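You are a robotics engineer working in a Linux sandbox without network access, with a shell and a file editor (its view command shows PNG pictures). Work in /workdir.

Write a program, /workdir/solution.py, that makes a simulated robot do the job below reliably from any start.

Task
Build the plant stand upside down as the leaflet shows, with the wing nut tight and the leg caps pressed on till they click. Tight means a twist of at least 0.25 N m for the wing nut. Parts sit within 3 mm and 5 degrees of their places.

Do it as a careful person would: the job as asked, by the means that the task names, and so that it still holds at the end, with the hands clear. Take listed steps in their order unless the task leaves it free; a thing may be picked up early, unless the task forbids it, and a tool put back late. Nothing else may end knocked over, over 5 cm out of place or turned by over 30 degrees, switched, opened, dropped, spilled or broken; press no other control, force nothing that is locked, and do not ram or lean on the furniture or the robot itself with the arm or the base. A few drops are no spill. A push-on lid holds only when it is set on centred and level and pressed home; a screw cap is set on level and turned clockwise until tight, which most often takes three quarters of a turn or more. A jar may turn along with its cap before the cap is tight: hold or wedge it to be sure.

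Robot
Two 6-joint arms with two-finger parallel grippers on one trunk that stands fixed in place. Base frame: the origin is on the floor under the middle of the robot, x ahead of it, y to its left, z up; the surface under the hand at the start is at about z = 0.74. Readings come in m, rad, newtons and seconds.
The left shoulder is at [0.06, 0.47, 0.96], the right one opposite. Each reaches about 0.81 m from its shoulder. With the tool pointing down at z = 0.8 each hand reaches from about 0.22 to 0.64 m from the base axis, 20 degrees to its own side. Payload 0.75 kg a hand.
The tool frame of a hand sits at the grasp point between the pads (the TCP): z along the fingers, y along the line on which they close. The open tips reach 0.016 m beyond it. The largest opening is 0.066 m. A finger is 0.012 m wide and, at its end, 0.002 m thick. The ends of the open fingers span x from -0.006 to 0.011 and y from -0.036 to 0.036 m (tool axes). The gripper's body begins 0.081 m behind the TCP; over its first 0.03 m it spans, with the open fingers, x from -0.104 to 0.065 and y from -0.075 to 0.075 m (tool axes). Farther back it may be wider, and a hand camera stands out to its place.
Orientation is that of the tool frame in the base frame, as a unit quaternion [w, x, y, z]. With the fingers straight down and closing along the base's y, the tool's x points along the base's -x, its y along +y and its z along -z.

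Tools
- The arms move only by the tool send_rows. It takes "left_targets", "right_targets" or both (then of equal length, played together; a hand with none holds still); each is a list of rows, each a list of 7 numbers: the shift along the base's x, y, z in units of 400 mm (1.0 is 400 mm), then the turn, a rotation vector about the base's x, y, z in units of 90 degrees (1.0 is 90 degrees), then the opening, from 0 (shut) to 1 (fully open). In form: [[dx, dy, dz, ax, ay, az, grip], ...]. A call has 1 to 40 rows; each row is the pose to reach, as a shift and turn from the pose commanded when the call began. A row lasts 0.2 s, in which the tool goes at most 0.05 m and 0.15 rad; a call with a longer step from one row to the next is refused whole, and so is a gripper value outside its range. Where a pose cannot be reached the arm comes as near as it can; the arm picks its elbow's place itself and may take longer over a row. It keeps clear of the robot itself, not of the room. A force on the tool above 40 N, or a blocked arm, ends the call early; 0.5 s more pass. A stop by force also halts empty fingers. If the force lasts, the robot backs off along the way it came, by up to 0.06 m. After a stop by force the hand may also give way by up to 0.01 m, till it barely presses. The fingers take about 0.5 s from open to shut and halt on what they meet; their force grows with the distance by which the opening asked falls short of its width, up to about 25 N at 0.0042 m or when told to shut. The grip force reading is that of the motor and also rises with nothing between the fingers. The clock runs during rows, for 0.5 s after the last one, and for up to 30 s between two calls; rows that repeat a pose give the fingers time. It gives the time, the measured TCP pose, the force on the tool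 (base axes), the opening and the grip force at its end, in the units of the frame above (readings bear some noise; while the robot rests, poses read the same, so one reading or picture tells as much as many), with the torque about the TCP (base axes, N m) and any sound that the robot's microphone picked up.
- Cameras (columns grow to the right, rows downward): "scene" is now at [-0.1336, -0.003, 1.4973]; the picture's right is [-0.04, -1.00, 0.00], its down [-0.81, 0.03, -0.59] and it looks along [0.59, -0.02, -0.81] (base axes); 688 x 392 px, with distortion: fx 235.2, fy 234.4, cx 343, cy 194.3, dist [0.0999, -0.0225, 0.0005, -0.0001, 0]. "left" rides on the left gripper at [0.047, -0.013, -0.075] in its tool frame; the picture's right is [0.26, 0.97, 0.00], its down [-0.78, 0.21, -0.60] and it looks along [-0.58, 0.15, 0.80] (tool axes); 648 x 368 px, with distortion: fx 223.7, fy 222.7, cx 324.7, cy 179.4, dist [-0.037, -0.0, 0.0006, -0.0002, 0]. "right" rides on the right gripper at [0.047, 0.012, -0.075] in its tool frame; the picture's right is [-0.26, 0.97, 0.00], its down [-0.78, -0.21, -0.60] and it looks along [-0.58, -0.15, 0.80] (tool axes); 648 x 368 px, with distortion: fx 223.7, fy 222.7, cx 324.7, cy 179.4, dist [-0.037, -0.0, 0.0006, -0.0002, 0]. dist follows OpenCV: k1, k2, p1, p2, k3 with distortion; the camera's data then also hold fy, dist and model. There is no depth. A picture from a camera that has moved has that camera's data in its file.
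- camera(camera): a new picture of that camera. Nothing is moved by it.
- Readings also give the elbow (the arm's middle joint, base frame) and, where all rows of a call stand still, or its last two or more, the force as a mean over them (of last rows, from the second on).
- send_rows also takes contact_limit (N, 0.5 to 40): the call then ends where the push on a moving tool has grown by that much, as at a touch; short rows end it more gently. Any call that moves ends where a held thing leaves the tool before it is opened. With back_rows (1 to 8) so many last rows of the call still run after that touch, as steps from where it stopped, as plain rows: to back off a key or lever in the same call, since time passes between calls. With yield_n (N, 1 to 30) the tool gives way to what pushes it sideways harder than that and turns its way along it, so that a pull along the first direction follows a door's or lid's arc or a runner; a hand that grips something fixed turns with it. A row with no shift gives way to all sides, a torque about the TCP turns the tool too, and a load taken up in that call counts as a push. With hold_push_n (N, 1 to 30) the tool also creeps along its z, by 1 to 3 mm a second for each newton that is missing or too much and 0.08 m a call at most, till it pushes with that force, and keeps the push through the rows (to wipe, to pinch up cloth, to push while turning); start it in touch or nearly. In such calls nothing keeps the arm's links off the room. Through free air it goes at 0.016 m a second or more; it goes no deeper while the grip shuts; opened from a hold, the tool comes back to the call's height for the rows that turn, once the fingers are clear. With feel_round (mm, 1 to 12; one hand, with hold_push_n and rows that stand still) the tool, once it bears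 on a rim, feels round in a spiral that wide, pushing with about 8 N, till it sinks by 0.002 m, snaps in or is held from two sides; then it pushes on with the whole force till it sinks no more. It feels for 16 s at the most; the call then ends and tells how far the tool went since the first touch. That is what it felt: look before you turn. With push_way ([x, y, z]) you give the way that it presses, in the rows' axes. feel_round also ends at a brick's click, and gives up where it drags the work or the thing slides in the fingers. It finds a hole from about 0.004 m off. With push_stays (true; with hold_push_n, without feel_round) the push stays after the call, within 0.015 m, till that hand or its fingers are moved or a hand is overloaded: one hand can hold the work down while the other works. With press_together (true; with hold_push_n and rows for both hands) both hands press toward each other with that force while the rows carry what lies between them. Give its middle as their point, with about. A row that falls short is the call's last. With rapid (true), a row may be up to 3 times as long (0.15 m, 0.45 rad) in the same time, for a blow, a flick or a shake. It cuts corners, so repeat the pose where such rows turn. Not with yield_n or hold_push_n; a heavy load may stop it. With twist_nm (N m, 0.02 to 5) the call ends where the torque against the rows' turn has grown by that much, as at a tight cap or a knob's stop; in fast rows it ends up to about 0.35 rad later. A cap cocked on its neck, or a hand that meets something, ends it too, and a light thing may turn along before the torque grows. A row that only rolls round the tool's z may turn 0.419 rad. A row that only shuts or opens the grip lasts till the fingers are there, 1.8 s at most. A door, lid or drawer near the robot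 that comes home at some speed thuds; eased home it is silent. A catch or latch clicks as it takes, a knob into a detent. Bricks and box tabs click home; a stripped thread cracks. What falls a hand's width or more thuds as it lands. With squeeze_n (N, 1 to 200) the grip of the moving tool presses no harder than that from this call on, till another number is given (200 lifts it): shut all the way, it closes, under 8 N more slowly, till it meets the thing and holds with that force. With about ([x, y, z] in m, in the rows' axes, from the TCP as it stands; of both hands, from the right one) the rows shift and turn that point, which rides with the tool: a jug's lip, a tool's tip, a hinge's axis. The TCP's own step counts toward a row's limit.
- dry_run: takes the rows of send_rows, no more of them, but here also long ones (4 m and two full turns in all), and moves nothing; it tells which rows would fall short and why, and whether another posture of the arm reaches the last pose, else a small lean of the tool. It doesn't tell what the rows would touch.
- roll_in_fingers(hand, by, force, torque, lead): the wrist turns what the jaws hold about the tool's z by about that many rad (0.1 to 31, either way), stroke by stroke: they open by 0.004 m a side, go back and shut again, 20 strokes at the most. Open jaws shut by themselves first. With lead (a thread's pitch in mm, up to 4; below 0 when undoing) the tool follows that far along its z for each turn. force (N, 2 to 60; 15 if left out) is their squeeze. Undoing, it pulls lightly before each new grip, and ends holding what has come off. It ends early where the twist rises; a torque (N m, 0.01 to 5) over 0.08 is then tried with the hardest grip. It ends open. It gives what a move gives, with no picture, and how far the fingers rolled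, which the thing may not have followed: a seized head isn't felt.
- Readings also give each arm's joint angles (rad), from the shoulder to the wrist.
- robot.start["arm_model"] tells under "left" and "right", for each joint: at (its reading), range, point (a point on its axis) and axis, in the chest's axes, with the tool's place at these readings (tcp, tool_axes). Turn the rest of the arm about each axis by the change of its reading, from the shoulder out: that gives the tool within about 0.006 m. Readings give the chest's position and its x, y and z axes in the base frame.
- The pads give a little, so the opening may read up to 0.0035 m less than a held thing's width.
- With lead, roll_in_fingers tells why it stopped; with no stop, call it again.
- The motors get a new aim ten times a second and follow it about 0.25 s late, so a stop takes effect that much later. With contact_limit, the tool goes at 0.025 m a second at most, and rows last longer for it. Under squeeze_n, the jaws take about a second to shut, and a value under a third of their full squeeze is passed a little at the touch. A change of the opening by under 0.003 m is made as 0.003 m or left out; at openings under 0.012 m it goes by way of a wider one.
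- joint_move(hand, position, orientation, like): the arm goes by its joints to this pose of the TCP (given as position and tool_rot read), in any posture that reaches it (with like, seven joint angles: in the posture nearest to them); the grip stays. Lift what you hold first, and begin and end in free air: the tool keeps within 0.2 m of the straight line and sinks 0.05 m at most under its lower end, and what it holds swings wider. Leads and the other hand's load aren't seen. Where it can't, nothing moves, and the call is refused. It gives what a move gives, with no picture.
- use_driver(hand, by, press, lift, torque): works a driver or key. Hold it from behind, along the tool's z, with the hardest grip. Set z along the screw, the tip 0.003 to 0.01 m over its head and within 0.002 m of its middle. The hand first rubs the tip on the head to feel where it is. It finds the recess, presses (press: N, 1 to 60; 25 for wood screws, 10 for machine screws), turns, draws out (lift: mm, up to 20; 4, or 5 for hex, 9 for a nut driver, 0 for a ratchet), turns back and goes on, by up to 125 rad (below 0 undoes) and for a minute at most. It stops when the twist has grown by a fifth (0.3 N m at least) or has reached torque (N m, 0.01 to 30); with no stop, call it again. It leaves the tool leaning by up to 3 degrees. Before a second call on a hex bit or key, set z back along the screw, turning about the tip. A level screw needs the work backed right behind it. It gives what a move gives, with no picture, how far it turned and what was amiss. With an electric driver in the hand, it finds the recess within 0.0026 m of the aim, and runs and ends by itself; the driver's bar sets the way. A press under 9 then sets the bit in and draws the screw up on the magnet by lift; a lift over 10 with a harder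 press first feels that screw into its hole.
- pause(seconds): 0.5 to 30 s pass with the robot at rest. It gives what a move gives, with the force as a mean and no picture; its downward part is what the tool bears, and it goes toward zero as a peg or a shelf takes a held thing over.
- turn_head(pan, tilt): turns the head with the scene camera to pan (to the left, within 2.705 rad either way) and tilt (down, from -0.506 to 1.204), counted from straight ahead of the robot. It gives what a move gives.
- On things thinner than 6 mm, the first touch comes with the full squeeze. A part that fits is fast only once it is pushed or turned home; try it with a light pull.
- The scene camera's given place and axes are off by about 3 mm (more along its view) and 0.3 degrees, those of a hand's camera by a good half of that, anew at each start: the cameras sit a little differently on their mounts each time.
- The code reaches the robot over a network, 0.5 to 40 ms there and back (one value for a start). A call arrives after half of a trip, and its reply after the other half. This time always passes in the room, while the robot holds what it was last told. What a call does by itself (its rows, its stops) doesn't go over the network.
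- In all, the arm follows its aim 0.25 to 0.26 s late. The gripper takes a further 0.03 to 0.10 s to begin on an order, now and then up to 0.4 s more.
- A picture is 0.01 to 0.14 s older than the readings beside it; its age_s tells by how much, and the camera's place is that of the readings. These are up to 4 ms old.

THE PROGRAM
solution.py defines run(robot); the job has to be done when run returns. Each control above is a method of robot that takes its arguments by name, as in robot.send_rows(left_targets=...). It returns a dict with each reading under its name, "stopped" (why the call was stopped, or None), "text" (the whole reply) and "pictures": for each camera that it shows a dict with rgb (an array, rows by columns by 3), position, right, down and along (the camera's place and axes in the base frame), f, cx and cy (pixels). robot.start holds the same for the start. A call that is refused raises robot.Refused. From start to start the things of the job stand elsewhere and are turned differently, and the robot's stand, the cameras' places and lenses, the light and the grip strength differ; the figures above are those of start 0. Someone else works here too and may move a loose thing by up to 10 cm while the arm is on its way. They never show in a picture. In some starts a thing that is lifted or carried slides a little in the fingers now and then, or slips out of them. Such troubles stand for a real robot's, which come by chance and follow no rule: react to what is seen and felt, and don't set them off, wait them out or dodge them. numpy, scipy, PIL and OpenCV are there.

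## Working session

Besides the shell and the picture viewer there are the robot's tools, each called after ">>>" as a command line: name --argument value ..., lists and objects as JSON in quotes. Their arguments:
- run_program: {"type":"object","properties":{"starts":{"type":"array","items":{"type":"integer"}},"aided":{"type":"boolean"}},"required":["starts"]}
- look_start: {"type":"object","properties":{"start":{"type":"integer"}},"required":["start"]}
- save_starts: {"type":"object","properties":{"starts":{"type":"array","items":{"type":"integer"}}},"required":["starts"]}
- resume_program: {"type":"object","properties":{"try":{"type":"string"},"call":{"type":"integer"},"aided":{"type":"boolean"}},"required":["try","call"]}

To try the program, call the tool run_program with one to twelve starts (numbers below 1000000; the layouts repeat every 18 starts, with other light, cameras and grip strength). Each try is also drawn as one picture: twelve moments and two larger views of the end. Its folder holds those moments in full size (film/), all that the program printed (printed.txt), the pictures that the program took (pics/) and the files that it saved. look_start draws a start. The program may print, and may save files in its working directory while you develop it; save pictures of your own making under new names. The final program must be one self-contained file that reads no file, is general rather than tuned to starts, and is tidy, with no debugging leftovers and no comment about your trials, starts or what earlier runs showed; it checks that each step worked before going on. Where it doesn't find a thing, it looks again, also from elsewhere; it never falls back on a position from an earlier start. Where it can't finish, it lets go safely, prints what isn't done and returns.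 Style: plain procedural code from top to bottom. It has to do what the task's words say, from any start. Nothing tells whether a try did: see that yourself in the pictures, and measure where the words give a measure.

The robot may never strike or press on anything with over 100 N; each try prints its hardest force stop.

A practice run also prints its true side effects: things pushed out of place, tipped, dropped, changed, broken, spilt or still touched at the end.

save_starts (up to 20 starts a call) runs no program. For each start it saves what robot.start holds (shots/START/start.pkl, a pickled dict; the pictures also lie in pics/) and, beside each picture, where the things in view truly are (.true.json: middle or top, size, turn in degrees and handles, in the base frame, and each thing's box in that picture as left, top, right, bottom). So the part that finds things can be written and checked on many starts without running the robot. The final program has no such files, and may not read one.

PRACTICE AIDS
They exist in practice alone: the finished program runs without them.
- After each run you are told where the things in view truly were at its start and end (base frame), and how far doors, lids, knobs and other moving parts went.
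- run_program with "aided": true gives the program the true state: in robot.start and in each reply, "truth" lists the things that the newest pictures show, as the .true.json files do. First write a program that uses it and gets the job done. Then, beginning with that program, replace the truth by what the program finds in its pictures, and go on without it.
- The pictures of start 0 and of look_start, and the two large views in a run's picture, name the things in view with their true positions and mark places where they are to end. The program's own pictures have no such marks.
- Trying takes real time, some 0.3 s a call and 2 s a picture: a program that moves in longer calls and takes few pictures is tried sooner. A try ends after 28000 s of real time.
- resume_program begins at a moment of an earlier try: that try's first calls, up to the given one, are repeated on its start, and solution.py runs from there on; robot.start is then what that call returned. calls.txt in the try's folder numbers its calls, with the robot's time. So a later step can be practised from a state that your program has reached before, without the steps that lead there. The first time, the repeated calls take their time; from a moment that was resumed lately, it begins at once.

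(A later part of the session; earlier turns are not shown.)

View /workdir/v/sc0.png

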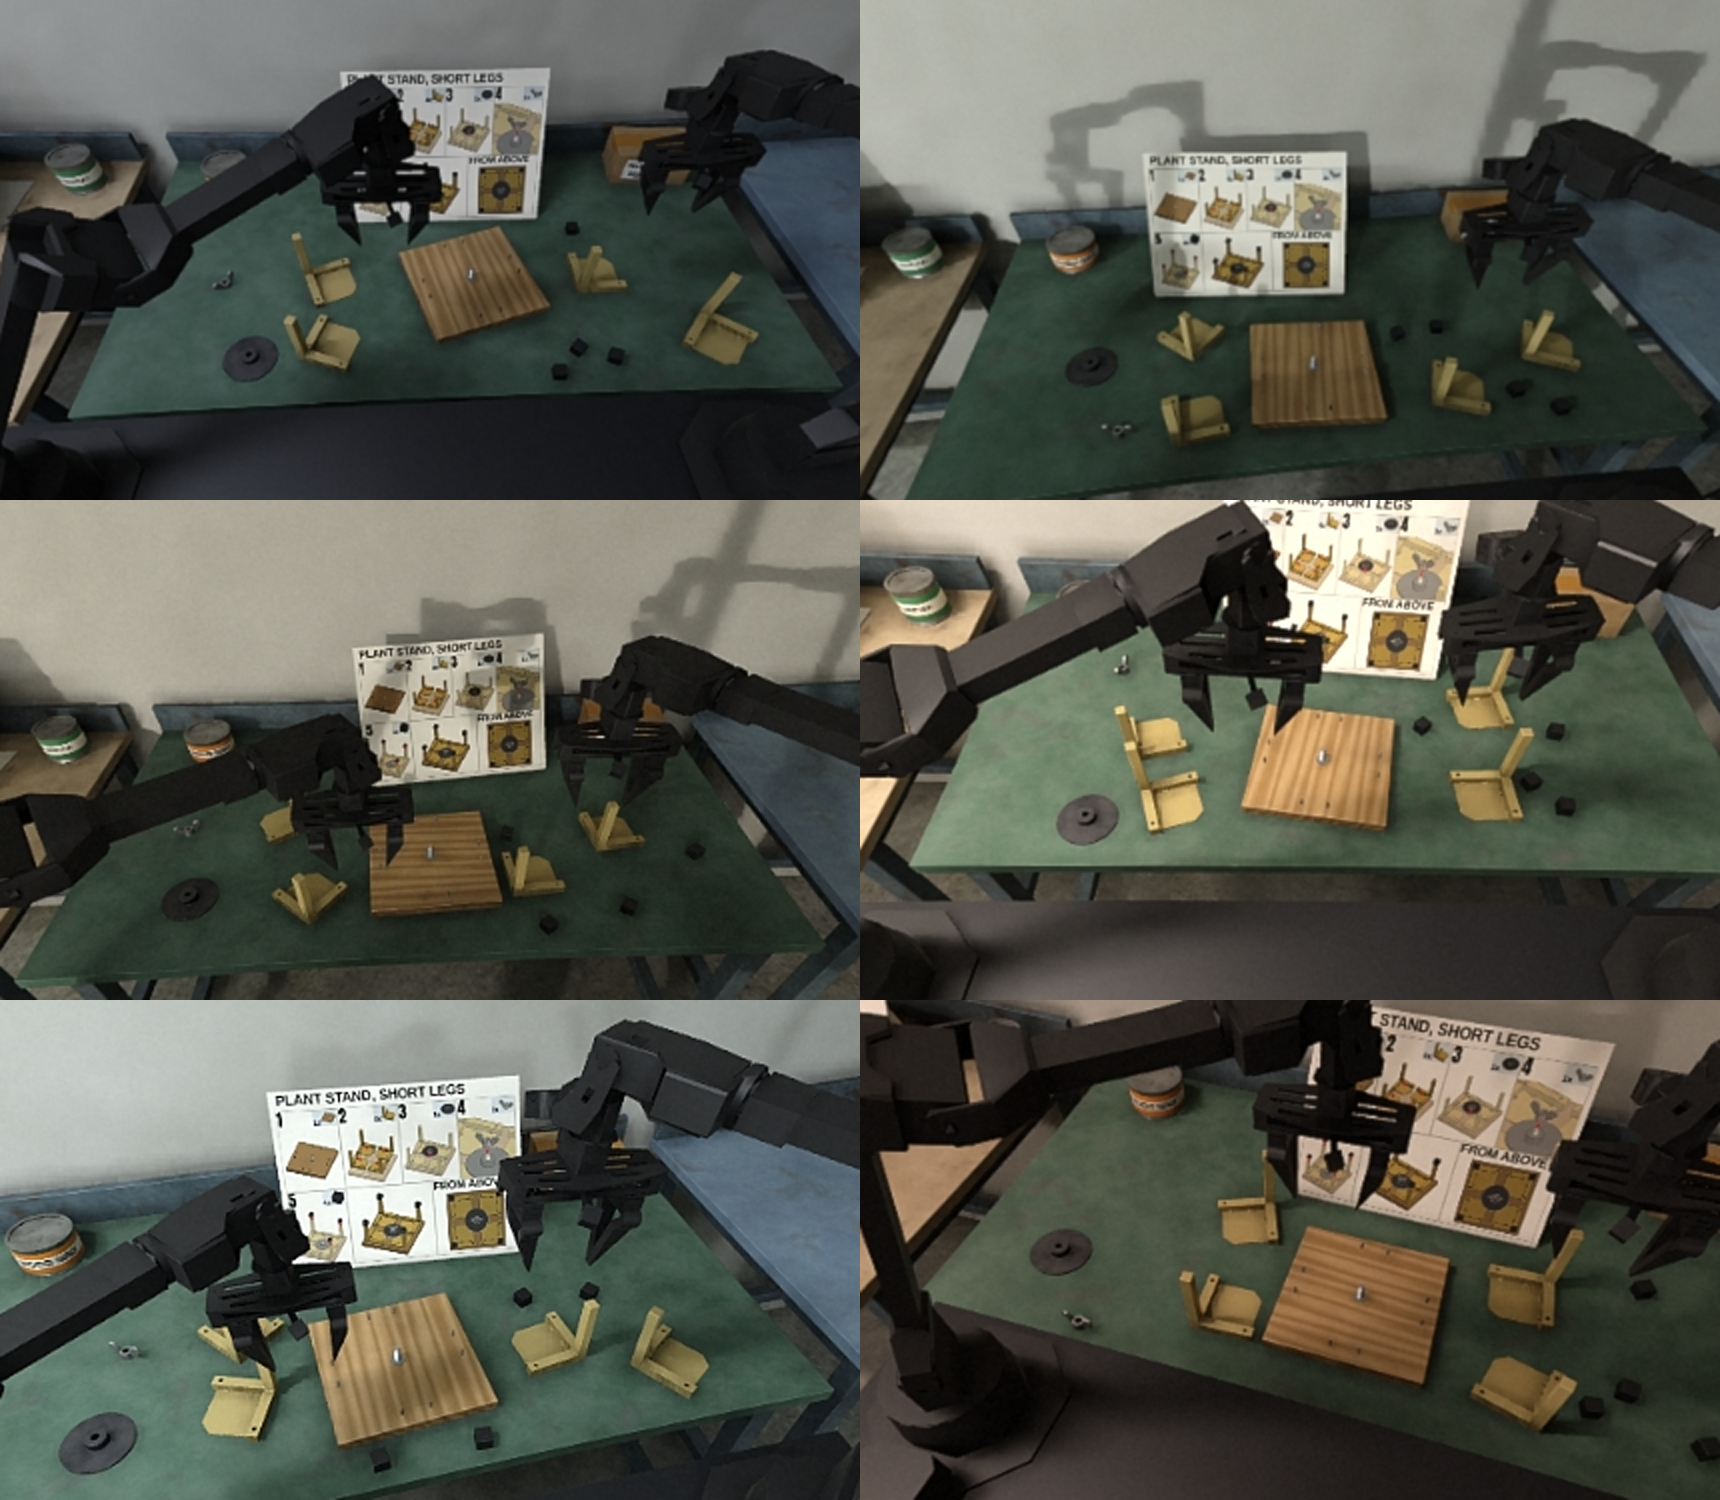

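View /workdir/v/sc2.png

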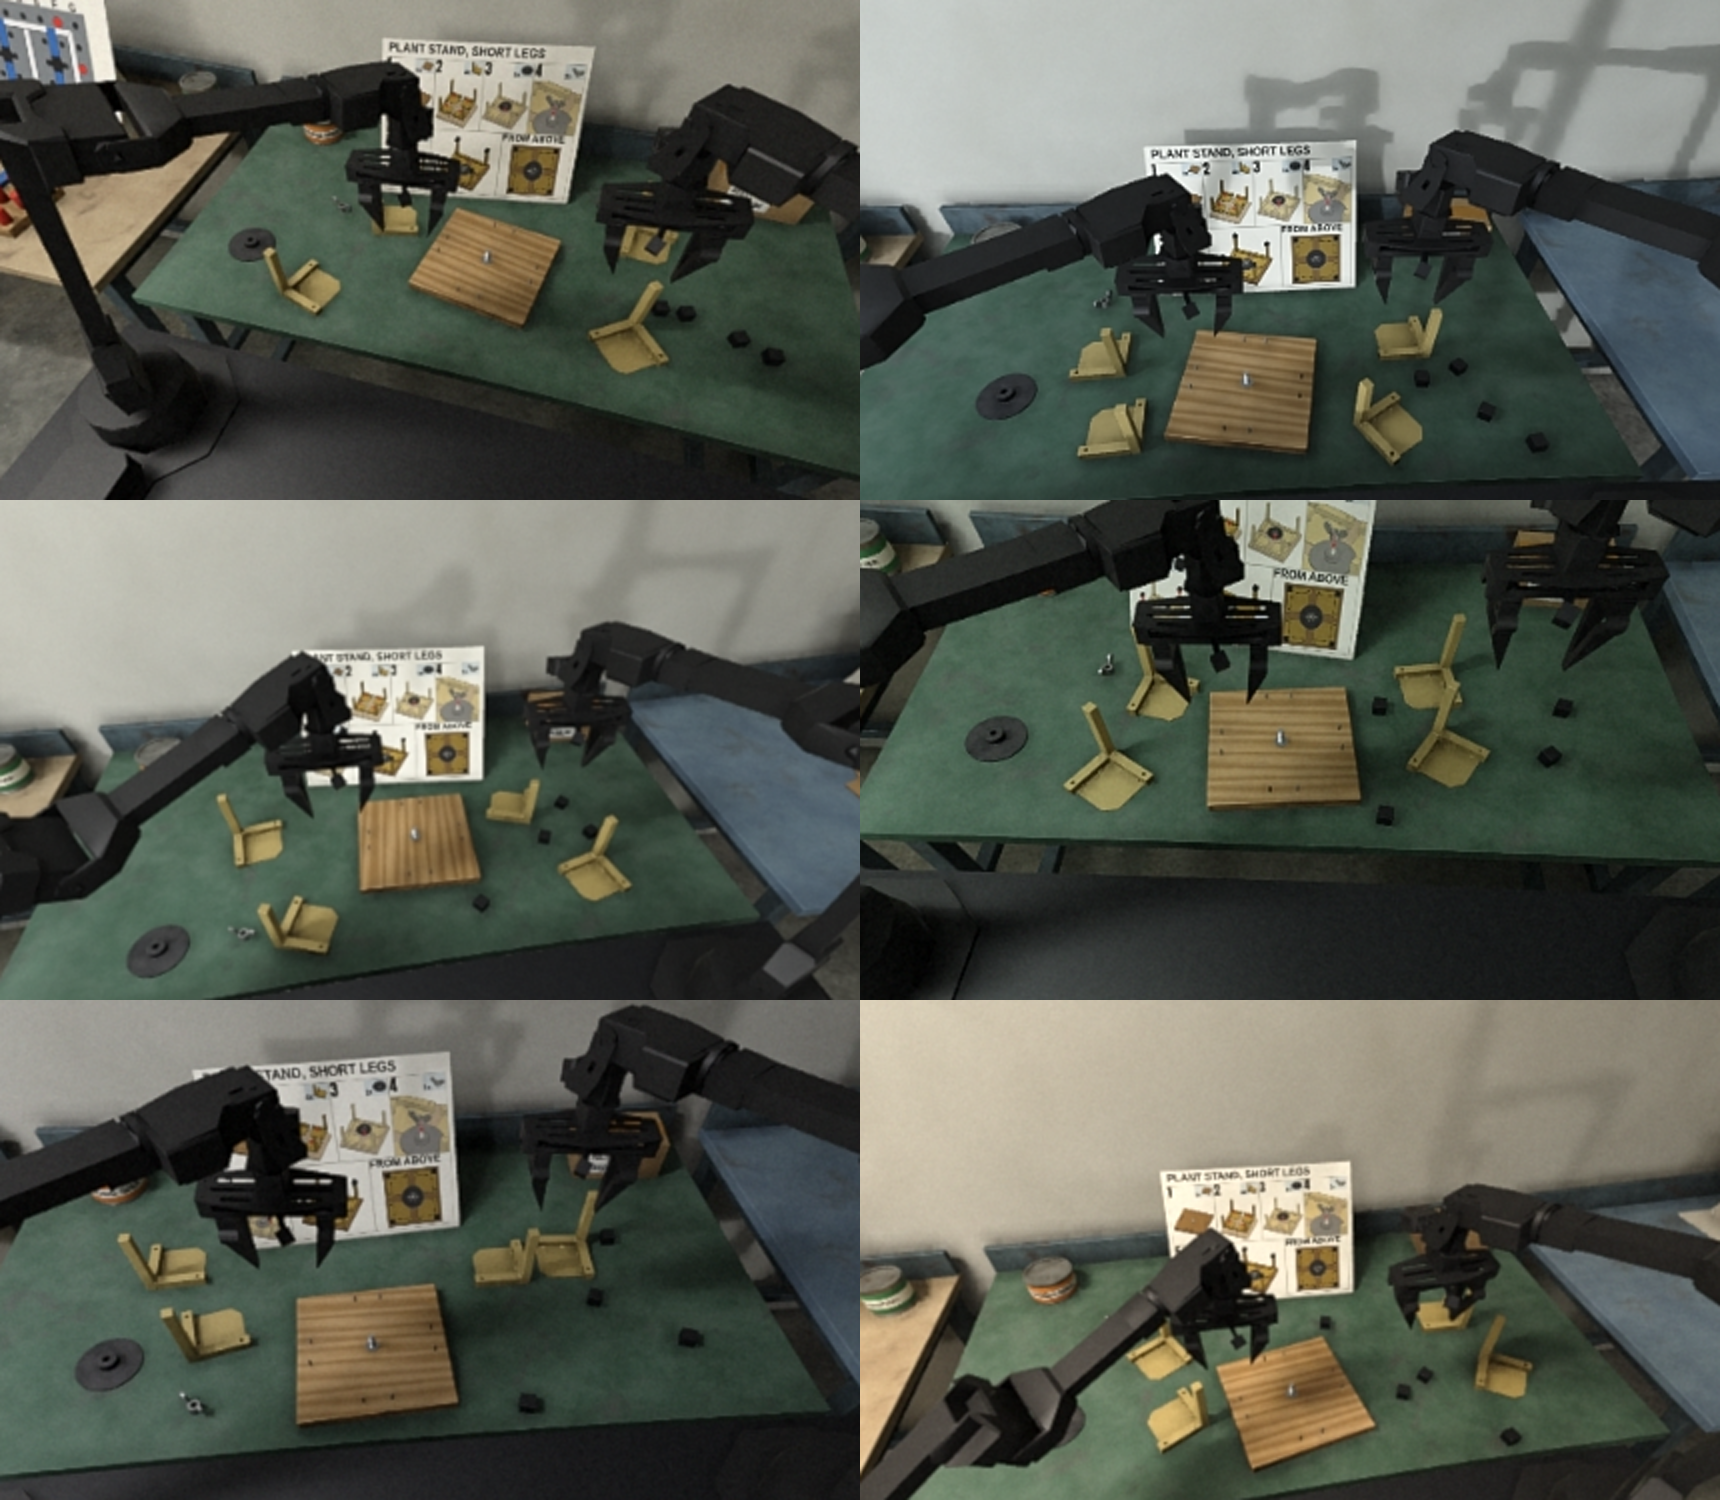

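```bash
cd /workdir; cat > solution.py <<'EOF'
import numpy as np, pickle, time
from scipy.spatial.transform import Rotation as Rot
def Rq(q): return Rot.from_quat([q[1],q[2],q[3],q[0]]).as_matrix()
def down(yaw, pitch=0):
    return Rot.from_euler('z',yaw,degrees=True).as_matrix()@Rot.from_euler('y',pitch,degrees=True).as_matrix()@np.diag([-1.,1,-1])
def run(robot):
    s=robot.start
    print([a for a in dir(robot) if not a.startswith('_')])
    cmd={h:[np.array(s[h+'_position']),Rq(s[h+'_tool_rot']),1.0] for h in ('left','right')}
    log=[]
    def move(h,p,R,g=None,hold=2):
        p0,R0,g0=cmd[h]; g=g0 if g is None else g
        d=np.array(p)-p0; rv=Rot.from_matrix(R@R0.T).as_rotvec()
        n=int(max(1,np.ceil(np.linalg.norm(d)/0.04),np.ceil(np.linalg.norm(rv)/0.13)))
        rows=[list(d*k/n/0.4)+list(rv*k/n/(np.pi/2))+[g] for k in range(1,n+1)]
        rows+= [rows[-1]]*hold
        r=robot.send_rows(**{h+'_targets':rows})
        cmd[h]=[np.array(p),R,g]
        e=np.array(r[h+'_position'])-p; er=Rot.from_matrix(Rq(r[h+'_tool_rot'])@R.T).as_rotvec()
        print(h,np.round(p,3),'err',np.round(e*1000,1),np.round(np.degrees(er),2),r['stopped'],list(r.get('pictures',{})),r['time'])
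        return r
    def pic(h,name):
        r=robot.camera(camera=h); r['name']=name; log.append(r); return r
    r=move('left',[0.35,0.30,1.0],down(0))
    print(r['text']); print(r.keys())
    r=pic('scene','s'); print(r['text']); print(r.keys())
    move('right',[0.50,-0.15,1.0],down(0,-30)); pic('right','leaf')
    move('right',[0.62,-0.2,0.98],down(10,-30)); pic('right','leaf')
    move('right',[0.62,-0.05,0.98],down(10,-30)); pic('right','leaf')
    move('right',[0.42,-0.15,0.92],down(0,0)); pic('right','top')
    move('right',[0.42,-0.15,0.85],down(0,0)); pic('right','top')
    move('right',[0.48,-0.12,0.83],down(0,0)); pic('right','top')
    move('right',[0.48,-0.12,0.95],down(0,0)); pic('right','top')
    move('right',[0.31,-0.31,0.95],down(0,0)); pic('right','cap')
    move('right',[0.31,-0.31,0.80],down(0,0)); pic('right','cap')
    move('right',[0.31,-0.31,0.92],down(0,0)); pic('right','cap')
    move('right',[0.48,-0.385,0.90],down(0,0)); pic('right','leg')
    move('left',[0.326,0.296,0.80],down(0)); pic('left','disc')
    move('left',[0.326,0.296,0.92],down(0)); pic('left','disc')
    move('left',[0.5,0.375,0.9],down(0)); pic('left','nut')
    move('left',[0.5,0.375,0.79],down(0)); pic('left','nut')
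    pickle.dump(log,open('log.pkl','wb'))
EOF
```

```text
(no output)
```

>>> run_program --starts '[0]' --aided true

```text
start 0: the program ran to its end; ended at 29 s after 32 calls; force stops 0; side effects: none; picture: runs/002_start0/film.png
truly, at the start (base frame, m): oak top middle [0.486, -0.124, 0.764], turned 17.0 degrees; short gold leg middle [0.348, 0.148, 0.8], turned -111.0 degrees; short gold leg middle [0.325, -0.562, 0.8], turned 140.0 degrees; short gold leg middle [0.499, -0.385, 0.8], turned -90.0 degrees; short gold leg middle [0.495, 0.159, 0.8], turned -159.0 degrees; clamp disc middle [0.326, 0.296, 0.748], turned 9.0 degrees; leg cap middle [0.295, -0.368, 0.75], turned -114.0 degrees; leg cap middle [0.266, -0.261, 0.75], turned -3.0 degrees; leg cap middle [0.315, -0.306, 0.75], turned 44.0 degrees; leg cap middle [0.626, -0.364, 0.75], turned 89.0 degrees; wing nut middle [0.502, 0.375, 0.753], turned -33.0 degrees
truly, at the end (base frame, m): oak top middle [0.486, -0.124, 0.764], turned 17.0 degrees; short gold leg middle [0.348, 0.148, 0.8], turned -111.0 degrees; short gold leg middle [0.325, -0.562, 0.8], turned 140.0 degrees; short gold leg middle [0.499, -0.385, 0.8], turned -90.0 degrees; short gold leg middle [0.495, 0.159, 0.8], turned -159.0 degrees; clamp disc middle [0.326, 0.296, 0.748], turned 9.0 degrees; leg cap middle [0.295, -0.368, 0.75], turned -114.0 degrees; leg cap middle [0.266, -0.261, 0.75], turned -3.0 degrees; leg cap middle [0.315, -0.306, 0.75], turned 44.0 degrees; leg cap middle [0.626, -0.364, 0.75], turned 89.0 degrees; wing nut middle [0.502, 0.375, 0.753], turned -33.0 degrees; wax tin middle [0.82, 0.42, 0.77], turned -78.0 degrees; felt pad carton middle [0.83, -0.58, 0.78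], turned -96.0 degrees
06, -0.03]
left_opening: 0.0659
left_grasp_force: 0.1
left_joint angles: [0.531, -0.047, 0.0, 1.824, 0.007, 1.377, 0.529]
left_elbow: [0.099, 0.4471, 1.262]
right_position: [0.4229, -0.4109, 0.9948]
right_tool_rot: [-0.005, -0.001, 1.0, -0.002]
right_ft_force: [0.4, -0.3, -0.2]
right_mean force: [0.16, -0.15, -0.21]
right_wrist_torque: [0.04, -0.01, -0.03]
right_opening: 0.0659
right_grasp_force: 0.0
right_joint angles: [0.162, 0.056, 0.0, 1.723, -0.002, 1.375, 0.159]
right_elbow: [0.1351, -0.4581, 1.2558]
left joints allow a turn about the tool's z of: [3.491, -2.443]
chest position: [-0.0002, -0.0001, 0.96]
chest axes: [[1.0, 0.0, 0.0], [0.0, 1.0, 0.0], [0.0, 0.0, 1.0]]
head pan, tilt: [-0.04, 0.937]
dict_keys(['stopped', 'text', 'time', 'left_position', 'left_tool_rot', 'left_ft_force', 'left_mean force', 'left_wrist_torque', 'left_opening', 'left_grasp_force', 'left_joint angles', 'left_elbow', 'right_position', 'right_tool_rot', 'right_ft_force', 'right_mean force', 'right_wrist_torque', 'right_opening', 'right_grasp_force', 'right_joint angles', 'right_elbow', "left joints allow a turn about the tool's z of", 'chest position', 'chest axes', 'head pan, tilt', 'truth', 'pictures'])
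taken
dict_keys(['stopped', 'text', 'taken', 'truth', 'pictures', 'name'])
right [ 0.5  -0.15  1.  ] err [-1.1 -2.6  1. ] [-0.63  0.2  -0.29] None [] 4.7
right [ 0.62 -0.2   0.98] err [-1.  -1.1 -2.3] [-0.24  0.18  0.16] None [] 6.5
right [ 0.62 -0.05  0.98] err [  2.7 -63.5  -9.2] [-0.4   0.41  0.24] None [] 7.8
right [ 0.42 -0.15  0.92] err [  0.1 -60.3 -11.4] [-1.03  0.34  0.34] None [] 10.1
right [ 0.42 -0.15  0.85] err [ -1.9 -61.9   3.9] [-0.11 -0.92  0.34] None [] 11.5
right [ 0.48 -0.12  0.83] err [ -4.6 -63.5  -1.3] [-0.34 -0.46  0.11] None [] 12.9
right [ 0.48 -0.12  0.95] err [ -1.7 -62.6 -21.5] [-1.6   1.26  0.  ] None [] 14.4
right [ 0.31 -0.31  0.95] err [ -0.1 -56.8  -1.5] [-0.46  0.23  0.11] None [] 16.8
right [ 0.31 -0.31  0.8 ] err [ -1.  -59.    3.7] [ 0.23 -1.15  0.11] None [] 18.6
right [ 0.31 -0.31  0.92] err [ -7.7 -63.6  -2.5] [-0.57  0.57  0.11] None [] 20.1
right [ 0.48  -0.385  0.9  ] err [ -3.3 -60.4  -0.6] [ 0.   -0.46  0.11] None [] 22.1
left [0.326 0.296 0.8  ] err [ 3.1 -1.9 12.7] [-1.03 -0.92  0.  ] None [] 24.3
left [0.326 0.296 0.92 ] err [-3.   1.6 -3.1] [0.23 1.26 0.  ] None [] 25.8
left [0.5   0.375 0.9  ] err [-4.4  0.   7.5] [-0.8  -0.11  0.11] None [] 27.8
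left [0.5   0.375 0.79 ] err [-4.1 -0.5 12.7] [-0.92 -0.69  0.11] None [] 29.4
```

```bash
cd /workdir; ls runs/002_start0 runs/002_start0/pics; head -c 1200 runs/002_start0/printed.txt; cat runs/002_start0/calls.txt | head -20; ls pics
```

```text
runs/002_start0:
calls.txt
film
film.png
log.pkl
pics
printed.txt
solution.py

runs/002_start0/pics:
000_left.json
000_left.png
000_right.json
000_right.png
000_scene.json
000_scene.png
002_scene.json
002_scene.png
004_right.json
004_right.png
006_right.json
006_right.png
009_right.json
009_right.png
011_right.json
011_right.png
013_right.json
013_right.png
016_right.json
016_right.png
018_right.json
018_right.png
020_right.json
020_right.png
023_right.json
023_right.png
025_right.json
025_right.png
027_right.json
027_right.png
030_left.json
030_left.png
032_left.json
032_left.png
034_left.json
034_left.png
037_left.json
037_left.png
['Refused', 'start']
left [0.35 0.3  1.  ] err [-0.2 -1.5  1.2] [0.   0.8  0.11] None [] 2.4
time: 2.4
left_position: [0.3498, 0.2985, 1.0012]
left_tool_rot: [-0.007, -0.001, 1.0, 0.0]
left_ft_force: [3.7, -2.4, 1.2]
left_mean force: [4.26, -3.06, 1.07]
left_wrist_torque: [0.11, 0.06, -0.03]
left_opening: 0.0659
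left_grasp_force: 0.1
left_joint angles: [0.531, -0.047, 0.0, 1.824, 0.007, 1.377, 0.529]
left_elbow: [0.099, 0.4471, 1.262]
right_position: [0.4229, -0.4109, 0.9948]
right_tool_rot: [-0.005, -0.001, 1.0, -0.002]
right_ft_force: [0.4, -0.3, -0.2]
right_mean force: [0.16, -0.15, -0.21]
right_wrist_torque: [0.04, -0.01, -0.03]
right_opening: 0.0659
right_grasp_force: 0.0
right_joint angles: [0.162, 0.056, 0.0, 1.723, -0.002, 1.375, 0.159]
right_elbow: [0.1351, -0.4581, 1.2558]
left joints allow a turn about the tool's z of: [3.491, -2.443]
chest position: [-0.0002, -0.0001, 0.96]
chest axes: [[1.0, 0.0, 0.0], [0.0, 1.0, 0.0], [0.0, 0.0, 1.0]]
head pan, tilt: [-0.04, 0.937]
dict_keys(['stopped', 'text', 'time', 'left_position', 'left_tool_rot', 'left_ft_force', 'left_mean force', 'left_wrist_torque', 'left_opening', 'left_grasp_force', 'left_joint angles', 'left_elbow', 'right1 2.4 s send_rows
2 2.4 s camera
3 4.7 s send_rows
4 4.7 s camera
5 6.5 s send_rows
6 6.5 s camera
7 7.8 s send_rows
8 7.8 s camera
9 10.1 s send_rows
10 10.2 s camera
11 11.5 s send_rows
12 11.5 s camera
13 12.9 s send_rows
14 12.9 s camera
15 14.4 s send_rows
16 14.5 s camera
17 16.8 s send_rows
18 16.8 s camera
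19 18.6 s send_rows
20 18.6 s camera
```

```bash
cd /workdir; cat > mont.py <<'EOF'
import cv2,numpy as np,sys
def mont(files,out,cols=2,s=1.0,rot=False,gamma=1.0,crop=None):
    ims=[]
    for f in files:
        i=cv2.imread(f) if isinstance(f,str) else f
        if crop: i=i[crop[1]:crop[3],crop[0]:crop[2]]
        if rot: i=i[::-1,::-1]
        if gamma!=1: i=(255*(i/255.)**gamma).astype(np.uint8)
        if s!=1: i=cv2.resize(i,None,fx=s,fy=s,interpolation=cv2.INTER_CUBIC if s>1 else cv2.INTER_AREA)
        ims.append(np.ascontiguousarray(i))
    H=max(i.shape[0] for i in ims);W=max(i.shape[1] for i in ims)
    ims=[cv2.copyMakeBorder(i,0,H-i.shape[0],0,W-i.shape[1],cv2.BORDER_CONSTANT) for i in ims]
    while len(ims)%cols: ims.append(ims[0]*0)
    cv2.imwrite(out,np.vstack([np.hstack(ims[i:i+cols]) for i in range(0,len(ims),cols)]))
EOF
python3 -c "
from mont import *
p='runs/002_start0/pics/'
mont([p+'006_right.png',p+'009_right.png'],'v/a.png',1,2,True)
mont([p+x+'.png' for x in ['013_right','016_right','023_right','027_right','030_left','037_left']],'v/b.png',2,1.3,False,0.7)
"
```

```text
(no output)
```

View /workdir/v/a.png

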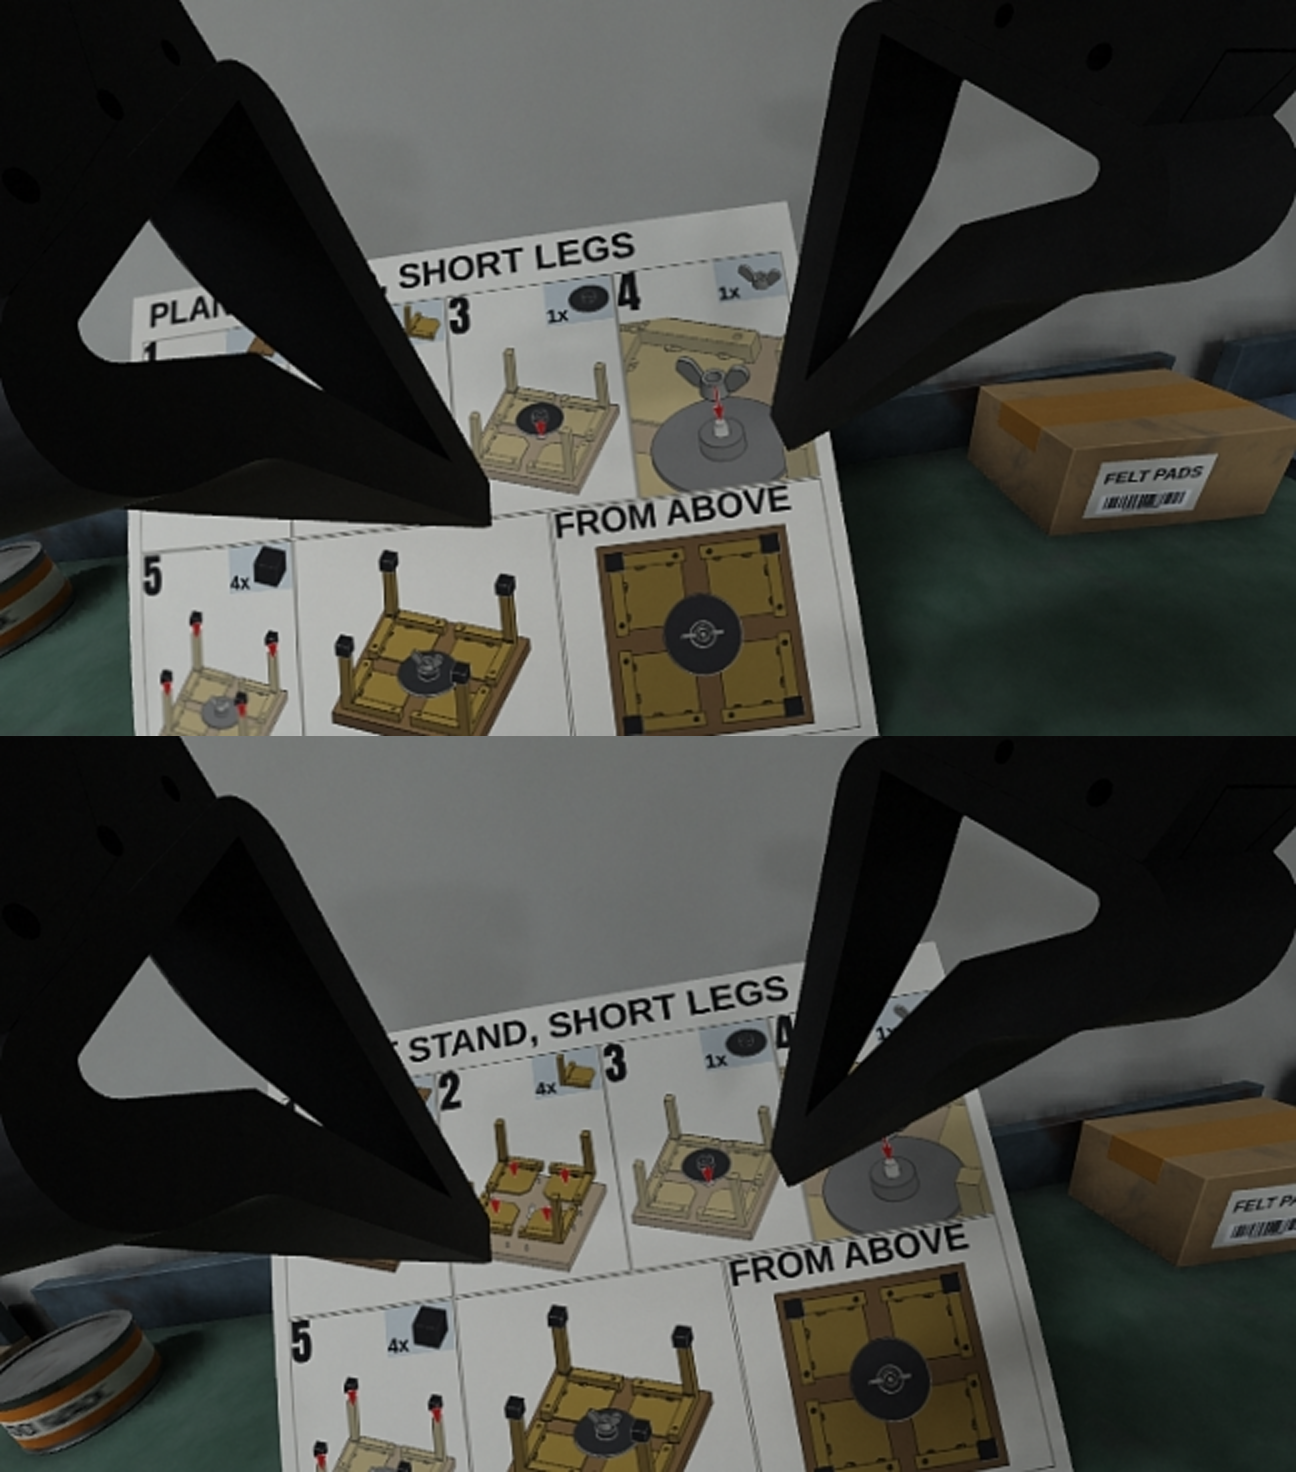

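View /workdir/v/b.png

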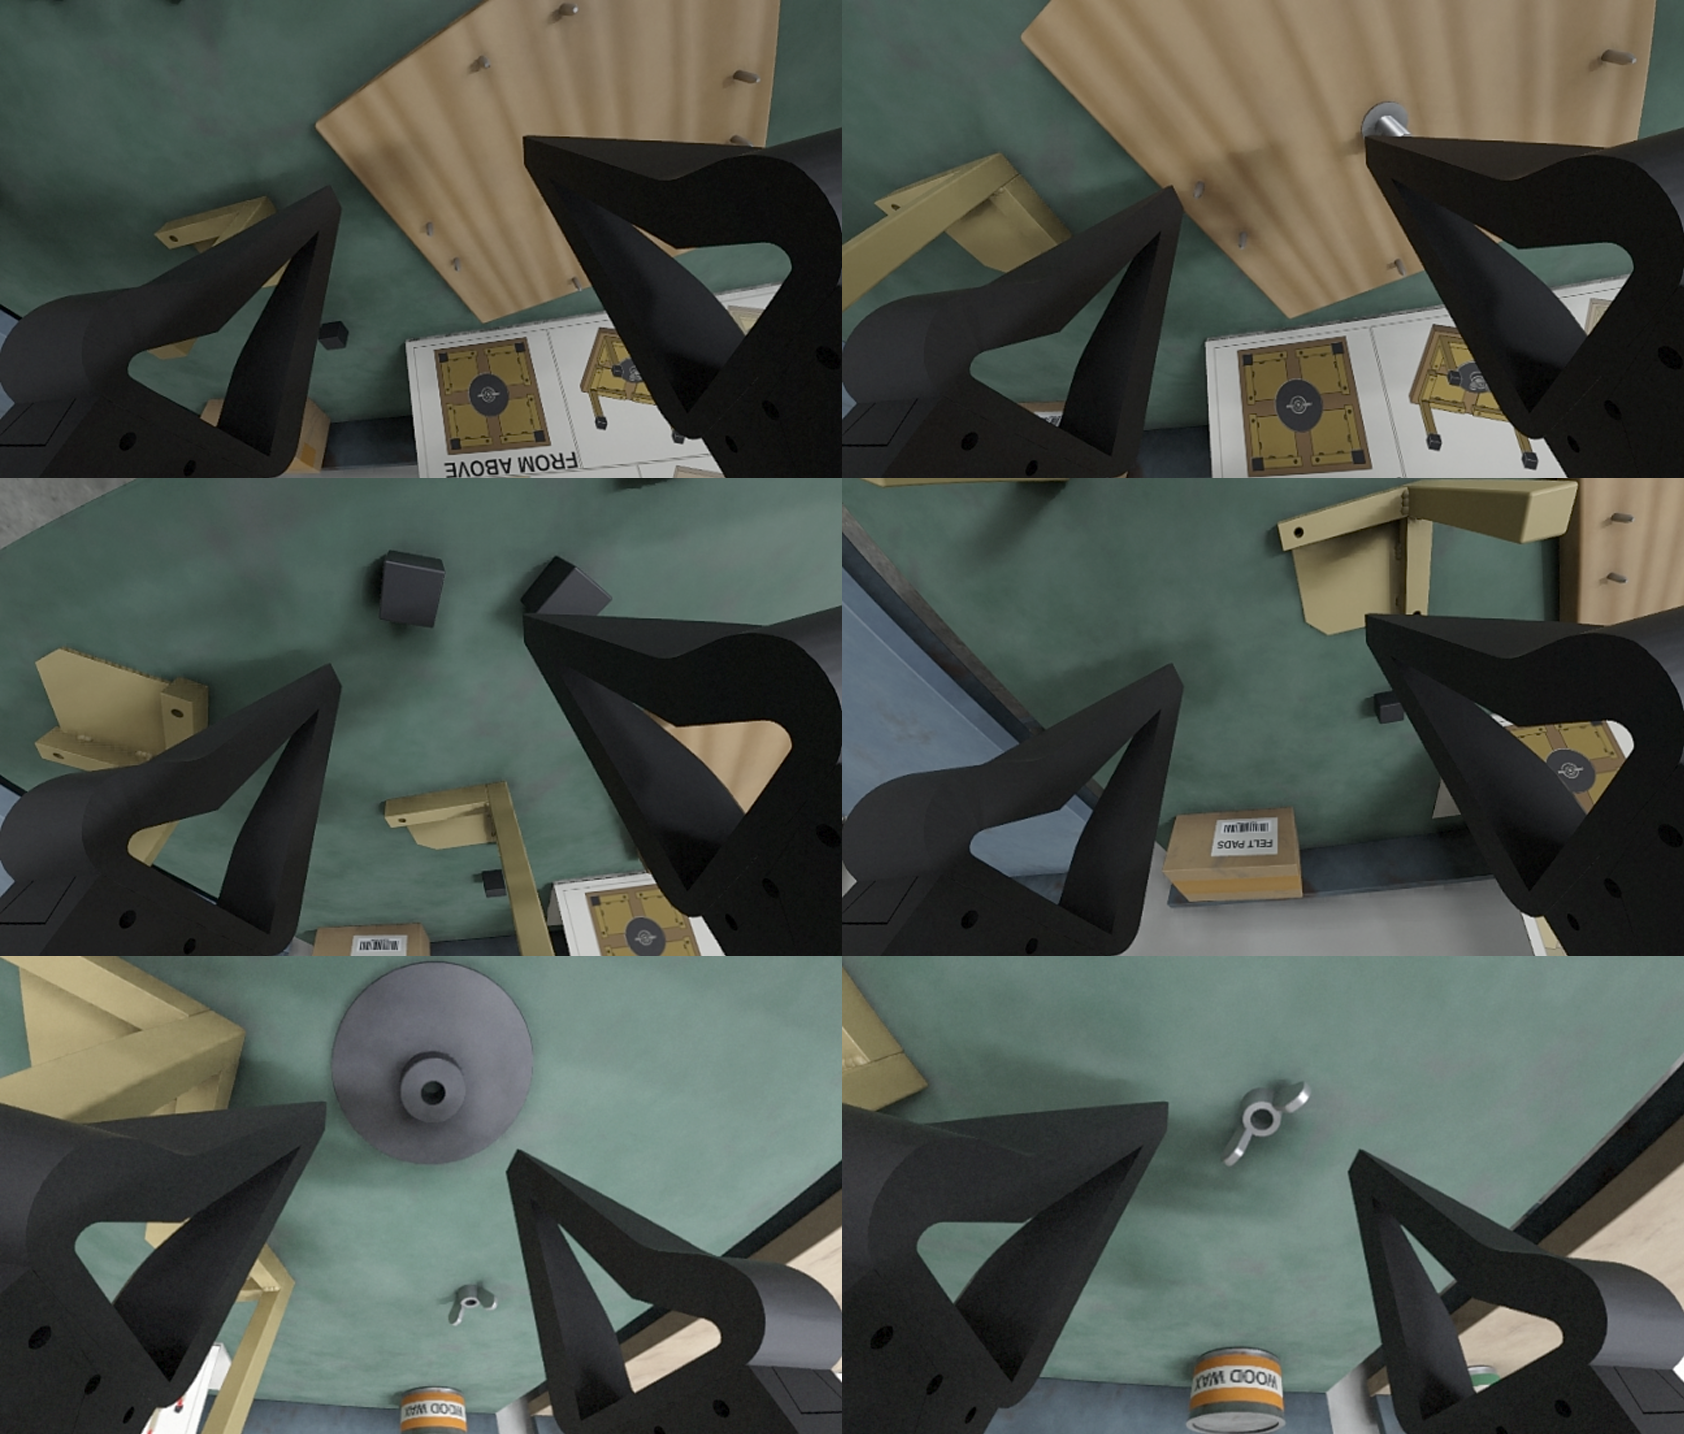

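```bash
cd /workdir; cat > kin.py <<'EOF'
import numpy as np, pickle, time
from scipy.spatial.transform import Rotation as Rot
def Rq(q): return Rot.from_quat([q[1],q[2],q[3],q[0]]).as_matrix()
def rv(v): return Rot.from_rotvec(v).as_matrix()
def lg(R): return Rot.from_matrix(R).as_rotvec()
def Rx(a): c,s=np.cos(a),np.sin(a); return np.array([[1,0,0],[0,c,-s],[0,s,c]])
def Ry(a): c,s=np.cos(a),np.sin(a); return np.array([[c,0,s],[0,1,0],[-s,0,c]])
def Rz(a): c,s=np.cos(a),np.sin(a); return np.array([[c,-s,0],[s,c,0],[0,0,1]])
def T(R,p):
    M=np.eye(4);M[:3,:3]=R;M[:3,3]=p;return M
def inv(M): return T(M[:3,:3].T,-M[:3,:3].T@M[:3,3])
def down(yaw, pitch=0):
    return Rz(np.radians(yaw))@Ry(-np.radians(pitch))@np.diag([-1.,1,-1])
L1=np.hypot(0.3,0.05955);A1=np.arctan2(0.05955,0.3);L2=0.3;L3=0.1997
SH={'left':np.array([0.06,0.47,0.96]),'right':np.array([0.06,-0.47,0.96])}
SG={'left':np.array([-1,1,1,-1,1,-1]),'right':np.array([1,1,1,1,1,1])}
def qread(r,h): return np.delete(np.array(r[h+'_joint angles']),2)*SG[h]
def fk(h,q,full=False):
    R0=Rz(q[0]); e=SH[h]+R0@Ry(q[1]+A1)@[0,0,L1]
    R2=R0@Ry(q[1]+q[2]); w=e+R2@[0,0,L2]
    R3=R2@Rz(q[3]); R4=R3@Ry(q[4]); R5=R4@Rz(q[5])
    M=T(R5,w+R5@[0,0,L3])
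    if full:
        ax=np.array([[0,0,1],R0[:,1],R0[:,1],R2[:,2],R3[:,1],R4[:,2]]); pt=np.array([SH[h],SH[h],e,w,w,w])
        return M,ax,pt
    return M
def jac(h,q):
    M,ax,pt=fk(h,q,True)
    return np.vstack([np.cross(ax,M[:3,3]-pt).T,ax.T])
def ik(h,M):
    w=M[:3,3]-L3*M[:3,2]-SH[h]; d=np.linalg.norm(w)
    if d>L1+L2-1e-4: return None
    q0=np.arctan2(w[1],w[0]); a=np.arctan2(np.hypot(w[0],w[1]),w[2])
    b=np.arccos((L1*L1+d*d-L2*L2)/(2*L1*d)); c=np.arccos((L2*L2+d*d-L1*L1)/(2*L2*d))
    q1=a-b-A1; q2=a+c-q1
    W=(Rz(q0)@Ry(q1+q2)).T@M[:3,:3]
    q4=np.arccos(np.clip(W[2,2],-1,1)); q3=np.arctan2(W[1,2],W[0,2]); q5=np.arctan2(W[2,1],-W[2,0])
    return np.array([q0,q1,q2,q3,q4,q5])
def tcp(r,h): return T(Rq(r[h+'_tool_rot']),r[h+'_position'])
def camT(p): 
    R=np.array([p['right'],p['down'],p['along']]).T; U,_,V=np.linalg.svd(R); return T(U@V,p['position'])
EOF
python3 -c "
from kin import *
np.set_printoptions(precision=4,suppress=True,linewidth=200)
for s in range(0,18,3):
  d=pickle.load(open(f'shots/{s}/start.pkl','rb'))
  for h in SH:
    q=qread(d,h); M=tcp(d,h); F=fk(h,q); print(h,(F[:3,3]-M[:3,3])*1000,lg(F[:3,:3]@M[:3,:3].T),ik(h,M)-q, (inv(M)@camT(d['pictures'][h]))[:3,3], lg((inv(M)@camT(d['pictures'][h]))[:3,:3]),d['pictures'][h]['dist'],d['pictures'][h]['cx'])
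"
cat > e1.py <<'EOF'
def run(robot):
    s=robot.start
    cmd={h:[tcp(s,h),1.0] for h in SH}
    log=[]
    def move(h,M,g=None,hold=0,**kw):
        M0,g0=cmd[h]; g=g0 if g is None else g
        d=M[:3,3]-M0[:3,3]; w=lg(M[:3,:3]@M0[:3,:3].T)
        n=int(max(1,np.ceil(np.linalg.norm(d)/0.04),np.ceil(np.linalg.norm(w)/0.13)))
        rows=[list(d*k/n/0.4)+list(w*k/n/(np.pi/2))+[g] for k in range(1,n+1)]
        rows+= [rows[-1]]*hold
        r=robot.send_rows(**{h+'_targets':rows},**kw)
        cmd[h]=[M,g]
        log.append(('move',h,M,r))
        return r
    h='right'
    M=T(down(20),[0.42,-0.2,0.95])
    move(h,M)
    for k in range(4): log.append(('pause',h,M,robot.pause(seconds=0.5*2**k)))
    q0=ik(h,M)
    for j in range(6):
        for v in [1,2,3,4,5,6,8,10,8,6,5,4,3,2,1,0,-1,-2,-4,-6,-8,-6,-4,-2,0]:
            q=q0.copy(); q[j]+=v*0.004
            move(h,fk(h,q),hold=1)
    pickle.dump(log,open('log.pkl','wb'))
EOF
cat kin.py e1.py > solution.py
```

```text
left [-0.2229  0.2683 -0.123 ] [0.0024 0.0018 0.    ] [ 0.     -0.0015  0.0022  0.0001 -0.0037  0.    ] [ 0.0462 -0.0139 -0.076 ] [-0.5461 -0.4185  1.2633] [-0.037  -0.      0.0006 -0.0002  0.    ] 324.7
right [-0.4177 -0.1587 -0.2988] [0.     0.0022 0.001 ] [ 0.0004 -0.0002 -0.0008 -0.0004 -0.0012  0.0015] [ 0.0467  0.0118 -0.0758] [-0.4508 -0.5826  1.7594] [-0.037  -0.      0.0006 -0.0002  0.    ] 324.7
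left [ 0.1322  0.3054 -0.3388] [ 0.0018  0.0005 -0.0004] [-0.0004 -0.0004 -0.0004 -0.0004 -0.0009 -0.0009] [ 0.0474 -0.0137 -0.0757] [-0.5426 -0.4196  1.2649] [-0.037  -0.      0.0006 -0.0002  0.    ] 324.7
right [-0.0213 -0.418  -0.6083] [-0.0017  0.0021 -0.0001] [ 0.0008 -0.0009 -0.0009 -0.     -0.0009  0.0008] [ 0.0471  0.0118 -0.0758] [-0.4464 -0.5842  1.7584] [-0.037  -0.      0.0006 -0.0002  0.    ] 324.7
left [-0.1947 -0.5439  0.046 ] [ 0.0005  0.0013 -0.0001] [ 0.0008 -0.002   0.0031  0.0007 -0.0022  0.0007] [ 0.0476 -0.0141 -0.0756] [-0.5437 -0.4169  1.2631] [-0.037  -0.      0.0006 -0.0002  0.    ] 324.7
right [-0.1833  0.457   0.0328] [-0.0001  0.0014  0.001 ] [-0.0008 -0.0013  0.0019 -0.0008 -0.0017  0.0003] [ 0.0474  0.012  -0.0758] [-0.4453 -0.5815  1.7588] [-0.037  -0.      0.0006 -0.0002  0.    ] 324.7
left [ 0.2966  0.2584 -0.5415] [0.0005 0.0016 0.002 ] [-0.0012 -0.0009 -0.0002  0.0011 -0.0002  0.001 ] [ 0.0482 -0.0119 -0.0757] [-0.5418 -0.4182  1.2629] [-0.037  -0.      0.0006 -0.0002  0.    ] 324.7
right [ 0.0655  0.122  -0.2072] [ 0.0003  0.0026 -0.0002] [ 0.0002 -0.002   0.0015 -0.0008 -0.0021  0.0001] [ 0.0475  0.0127 -0.0759] [-0.4453 -0.5824  1.7597] [-0.037  -0.      0.0006 -0.0002  0.    ] 324.7
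left [ 0.0513 -0.0687  0.0777] [ 0.0016  0.0008 -0.    ] [ 0.0004 -0.0013  0.0021 -0.0007 -0.0024  0.0005] [ 0.0484 -0.0127 -0.0754] [-0.5455 -0.4167  1.265 ] [-0.037  -0.      0.0006 -0.0002  0.    ] 324.7
right [-0.0811  0.0007 -0.0462] [-0.0005  0.0003  0.002 ] [-0.0002 -0.0003  0.0002  0.0001 -0.0006  0.0018] [ 0.0478  0.0126 -0.0756] [-0.4482 -0.5816  1.7603] [-0.037  -0.      0.0006 -0.0002  0.    ] 324.7
left [0.1729 0.1013 0.6673] [-0.0009 -0.0001  0.0001] [-0.0006  0.0006  0.0012  0.0004 -0.0011 -0.0005] [ 0.0484 -0.0128 -0.0754] [-0.5442 -0.4184  1.2648] [-0.037  -0.      0.0006 -0.0002  0.    ] 324.7
right [0.1961 0.3618 0.5821] [ 0.0014  0.0001 -0.    ] [ 0.0002 -0.0007  0.0028 -0.0011 -0.0013  0.0002] [ 0.0477  0.0126 -0.0757] [-0.4478 -0.5826  1.7603] [-0.037  -0.      0.0006 -0.0002  0.    ] 324.7
```

>>> run_program --starts '[0]'

```text
start 0: the program ran to its end; ended at 152 s after 155 calls; force stops 0; side effects: none; picture: runs/003_start0/film.png
truly, at the start (base frame, m): oak top middle [0.486, -0.124, 0.764], turned 17.0 degrees; short gold leg middle [0.348, 0.148, 0.8], turned -111.0 degrees; short gold leg middle [0.325, -0.562, 0.8], turned 140.0 degrees; short gold leg middle [0.499, -0.385, 0.8], turned -90.0 degrees; short gold leg middle [0.495, 0.159, 0.8], turned -159.0 degrees; clamp disc middle [0.326, 0.296, 0.748], turned 9.0 degrees; leg cap middle [0.295, -0.368, 0.75], turned -114.0 degrees; leg cap middle [0.266, -0.261, 0.75], turned -3.0 degrees; leg cap middle [0.315, -0.306, 0.75], turned 44.0 degrees; leg cap middle [0.626, -0.364, 0.75], turned 89.0 degrees; wing nut middle [0.502, 0.375, 0.753], turned -33.0 degrees
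truly, at the end (base frame, m): oak top middle [0.486, -0.124, 0.764], turned 17.0 degrees; short gold leg middle [0.348, 0.148, 0.8], turned -111.0 degrees; short gold leg middle [0.325, -0.562, 0.8], turned 140.0 degrees; short gold leg middle [0.499, -0.385, 0.8], turned -90.0 degrees; short gold leg middle [0.495, 0.159, 0.8], turned -159.0 degrees; clamp disc middle [0.326, 0.296, 0.748], turned 9.0 degrees; leg cap middle [0.295, -0.368, 0.75], turned -114.0 degrees; leg cap middle [0.266, -0.261, 0.75], turned -3.0 degrees; leg cap middle [0.315, -0.306, 0.75], turned 44.0 degrees; leg cap middle [0.626, -0.364, 0.75], turned 89.0 degrees; wing nut middle [0.502, 0.375, 0.753], turned -33.0 degrees; leaflet middle [0.769, -0.086, 0.873], turned -91.0 degrees
```

```bash
cd /workdir; python3 -c "
from kin import *
np.set_printoptions(precision=1,suppress=True,linewidth=200)
L=pickle.load(open('runs/003_start0/log.pkl','rb'))
h='right'
q0=ik(h,L[0][2])
for k,(n,h,M,r) in enumerate(L[:5]):
    print(n,(qread(r,h)-q0)*1000,(np.array(r[h+'_position'])-M[:3,3])*1000,r.get(h+'_mean force'),r['time'])
for j in range(6):
    S=L[5+25*j:30+25*j]
    print('j',j)
    print(' cmd',np.array([round((ik(h,M)-q0)[j]*1000) for n,h,M,r in S]))
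    print(' got',np.array([round((qread(r,h)-q0)[j]*1000) for n,h,M,r in S]))
    print(' tau',np.array([(jac(h,q0).T@np.r_[r[h+'_mean force'],r[h+'_wrist_torque']])[j] for n,h,M,r in S]).round(2).tolist())
    print(' others',(qread(S[-1][3],h)-q0)*1000)
"
```

```text
move [ -6.5 -17.6  21.3   0.   -3.3  -6.4] [-1.7 -5.3  2.1] None 1.8
pause [ -6.5 -16.6  17.3   0.   -3.3  -6.4] [-1.6 -4.3  2.3] [-4.2, -3.33, -1.08] 2.8
pause [ -4.5 -16.6  15.3   0.   -3.3  -6.4] [-1.4 -4.   2.5] [-3.41, -3.11, -0.96] 4.3
pause [ -4.5 -16.6  14.3   0.   -3.3  -6.4] [-1.1 -3.6  2.7] [-3.09, -2.44, -0.63] 6.8
pause [ -4.5 -14.6  12.3   0.   -3.3  -6.4] [-0.9 -3.1  2.8] [-2.3, -1.97, -0.38] 11.4
j 0
 cmd [  4   8  12  16  20  24  32  40  32  24  20  16  12   8   4   0  -4  -8 -16 -24 -32 -24 -16  -8   0]
 got [  0   4   7  12  17  19  30  35  35  30  21  19  14  10   9   4  -2  -5 -12 -21 -31 -28 -21  -9  -2]Traceback (most recent call last):
  File "<string>", line 14, in <module>
    print(' tau',np.array([(jac(h,q0).T@np.r_[r[h+'_mean force'],r[h+'_wrist_torque']])[j] for n,h,M,r in S]).round(2).tolist())
                                              ~^^^^^^^^^^^^^^^^^
KeyError: 'right_mean force'
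```

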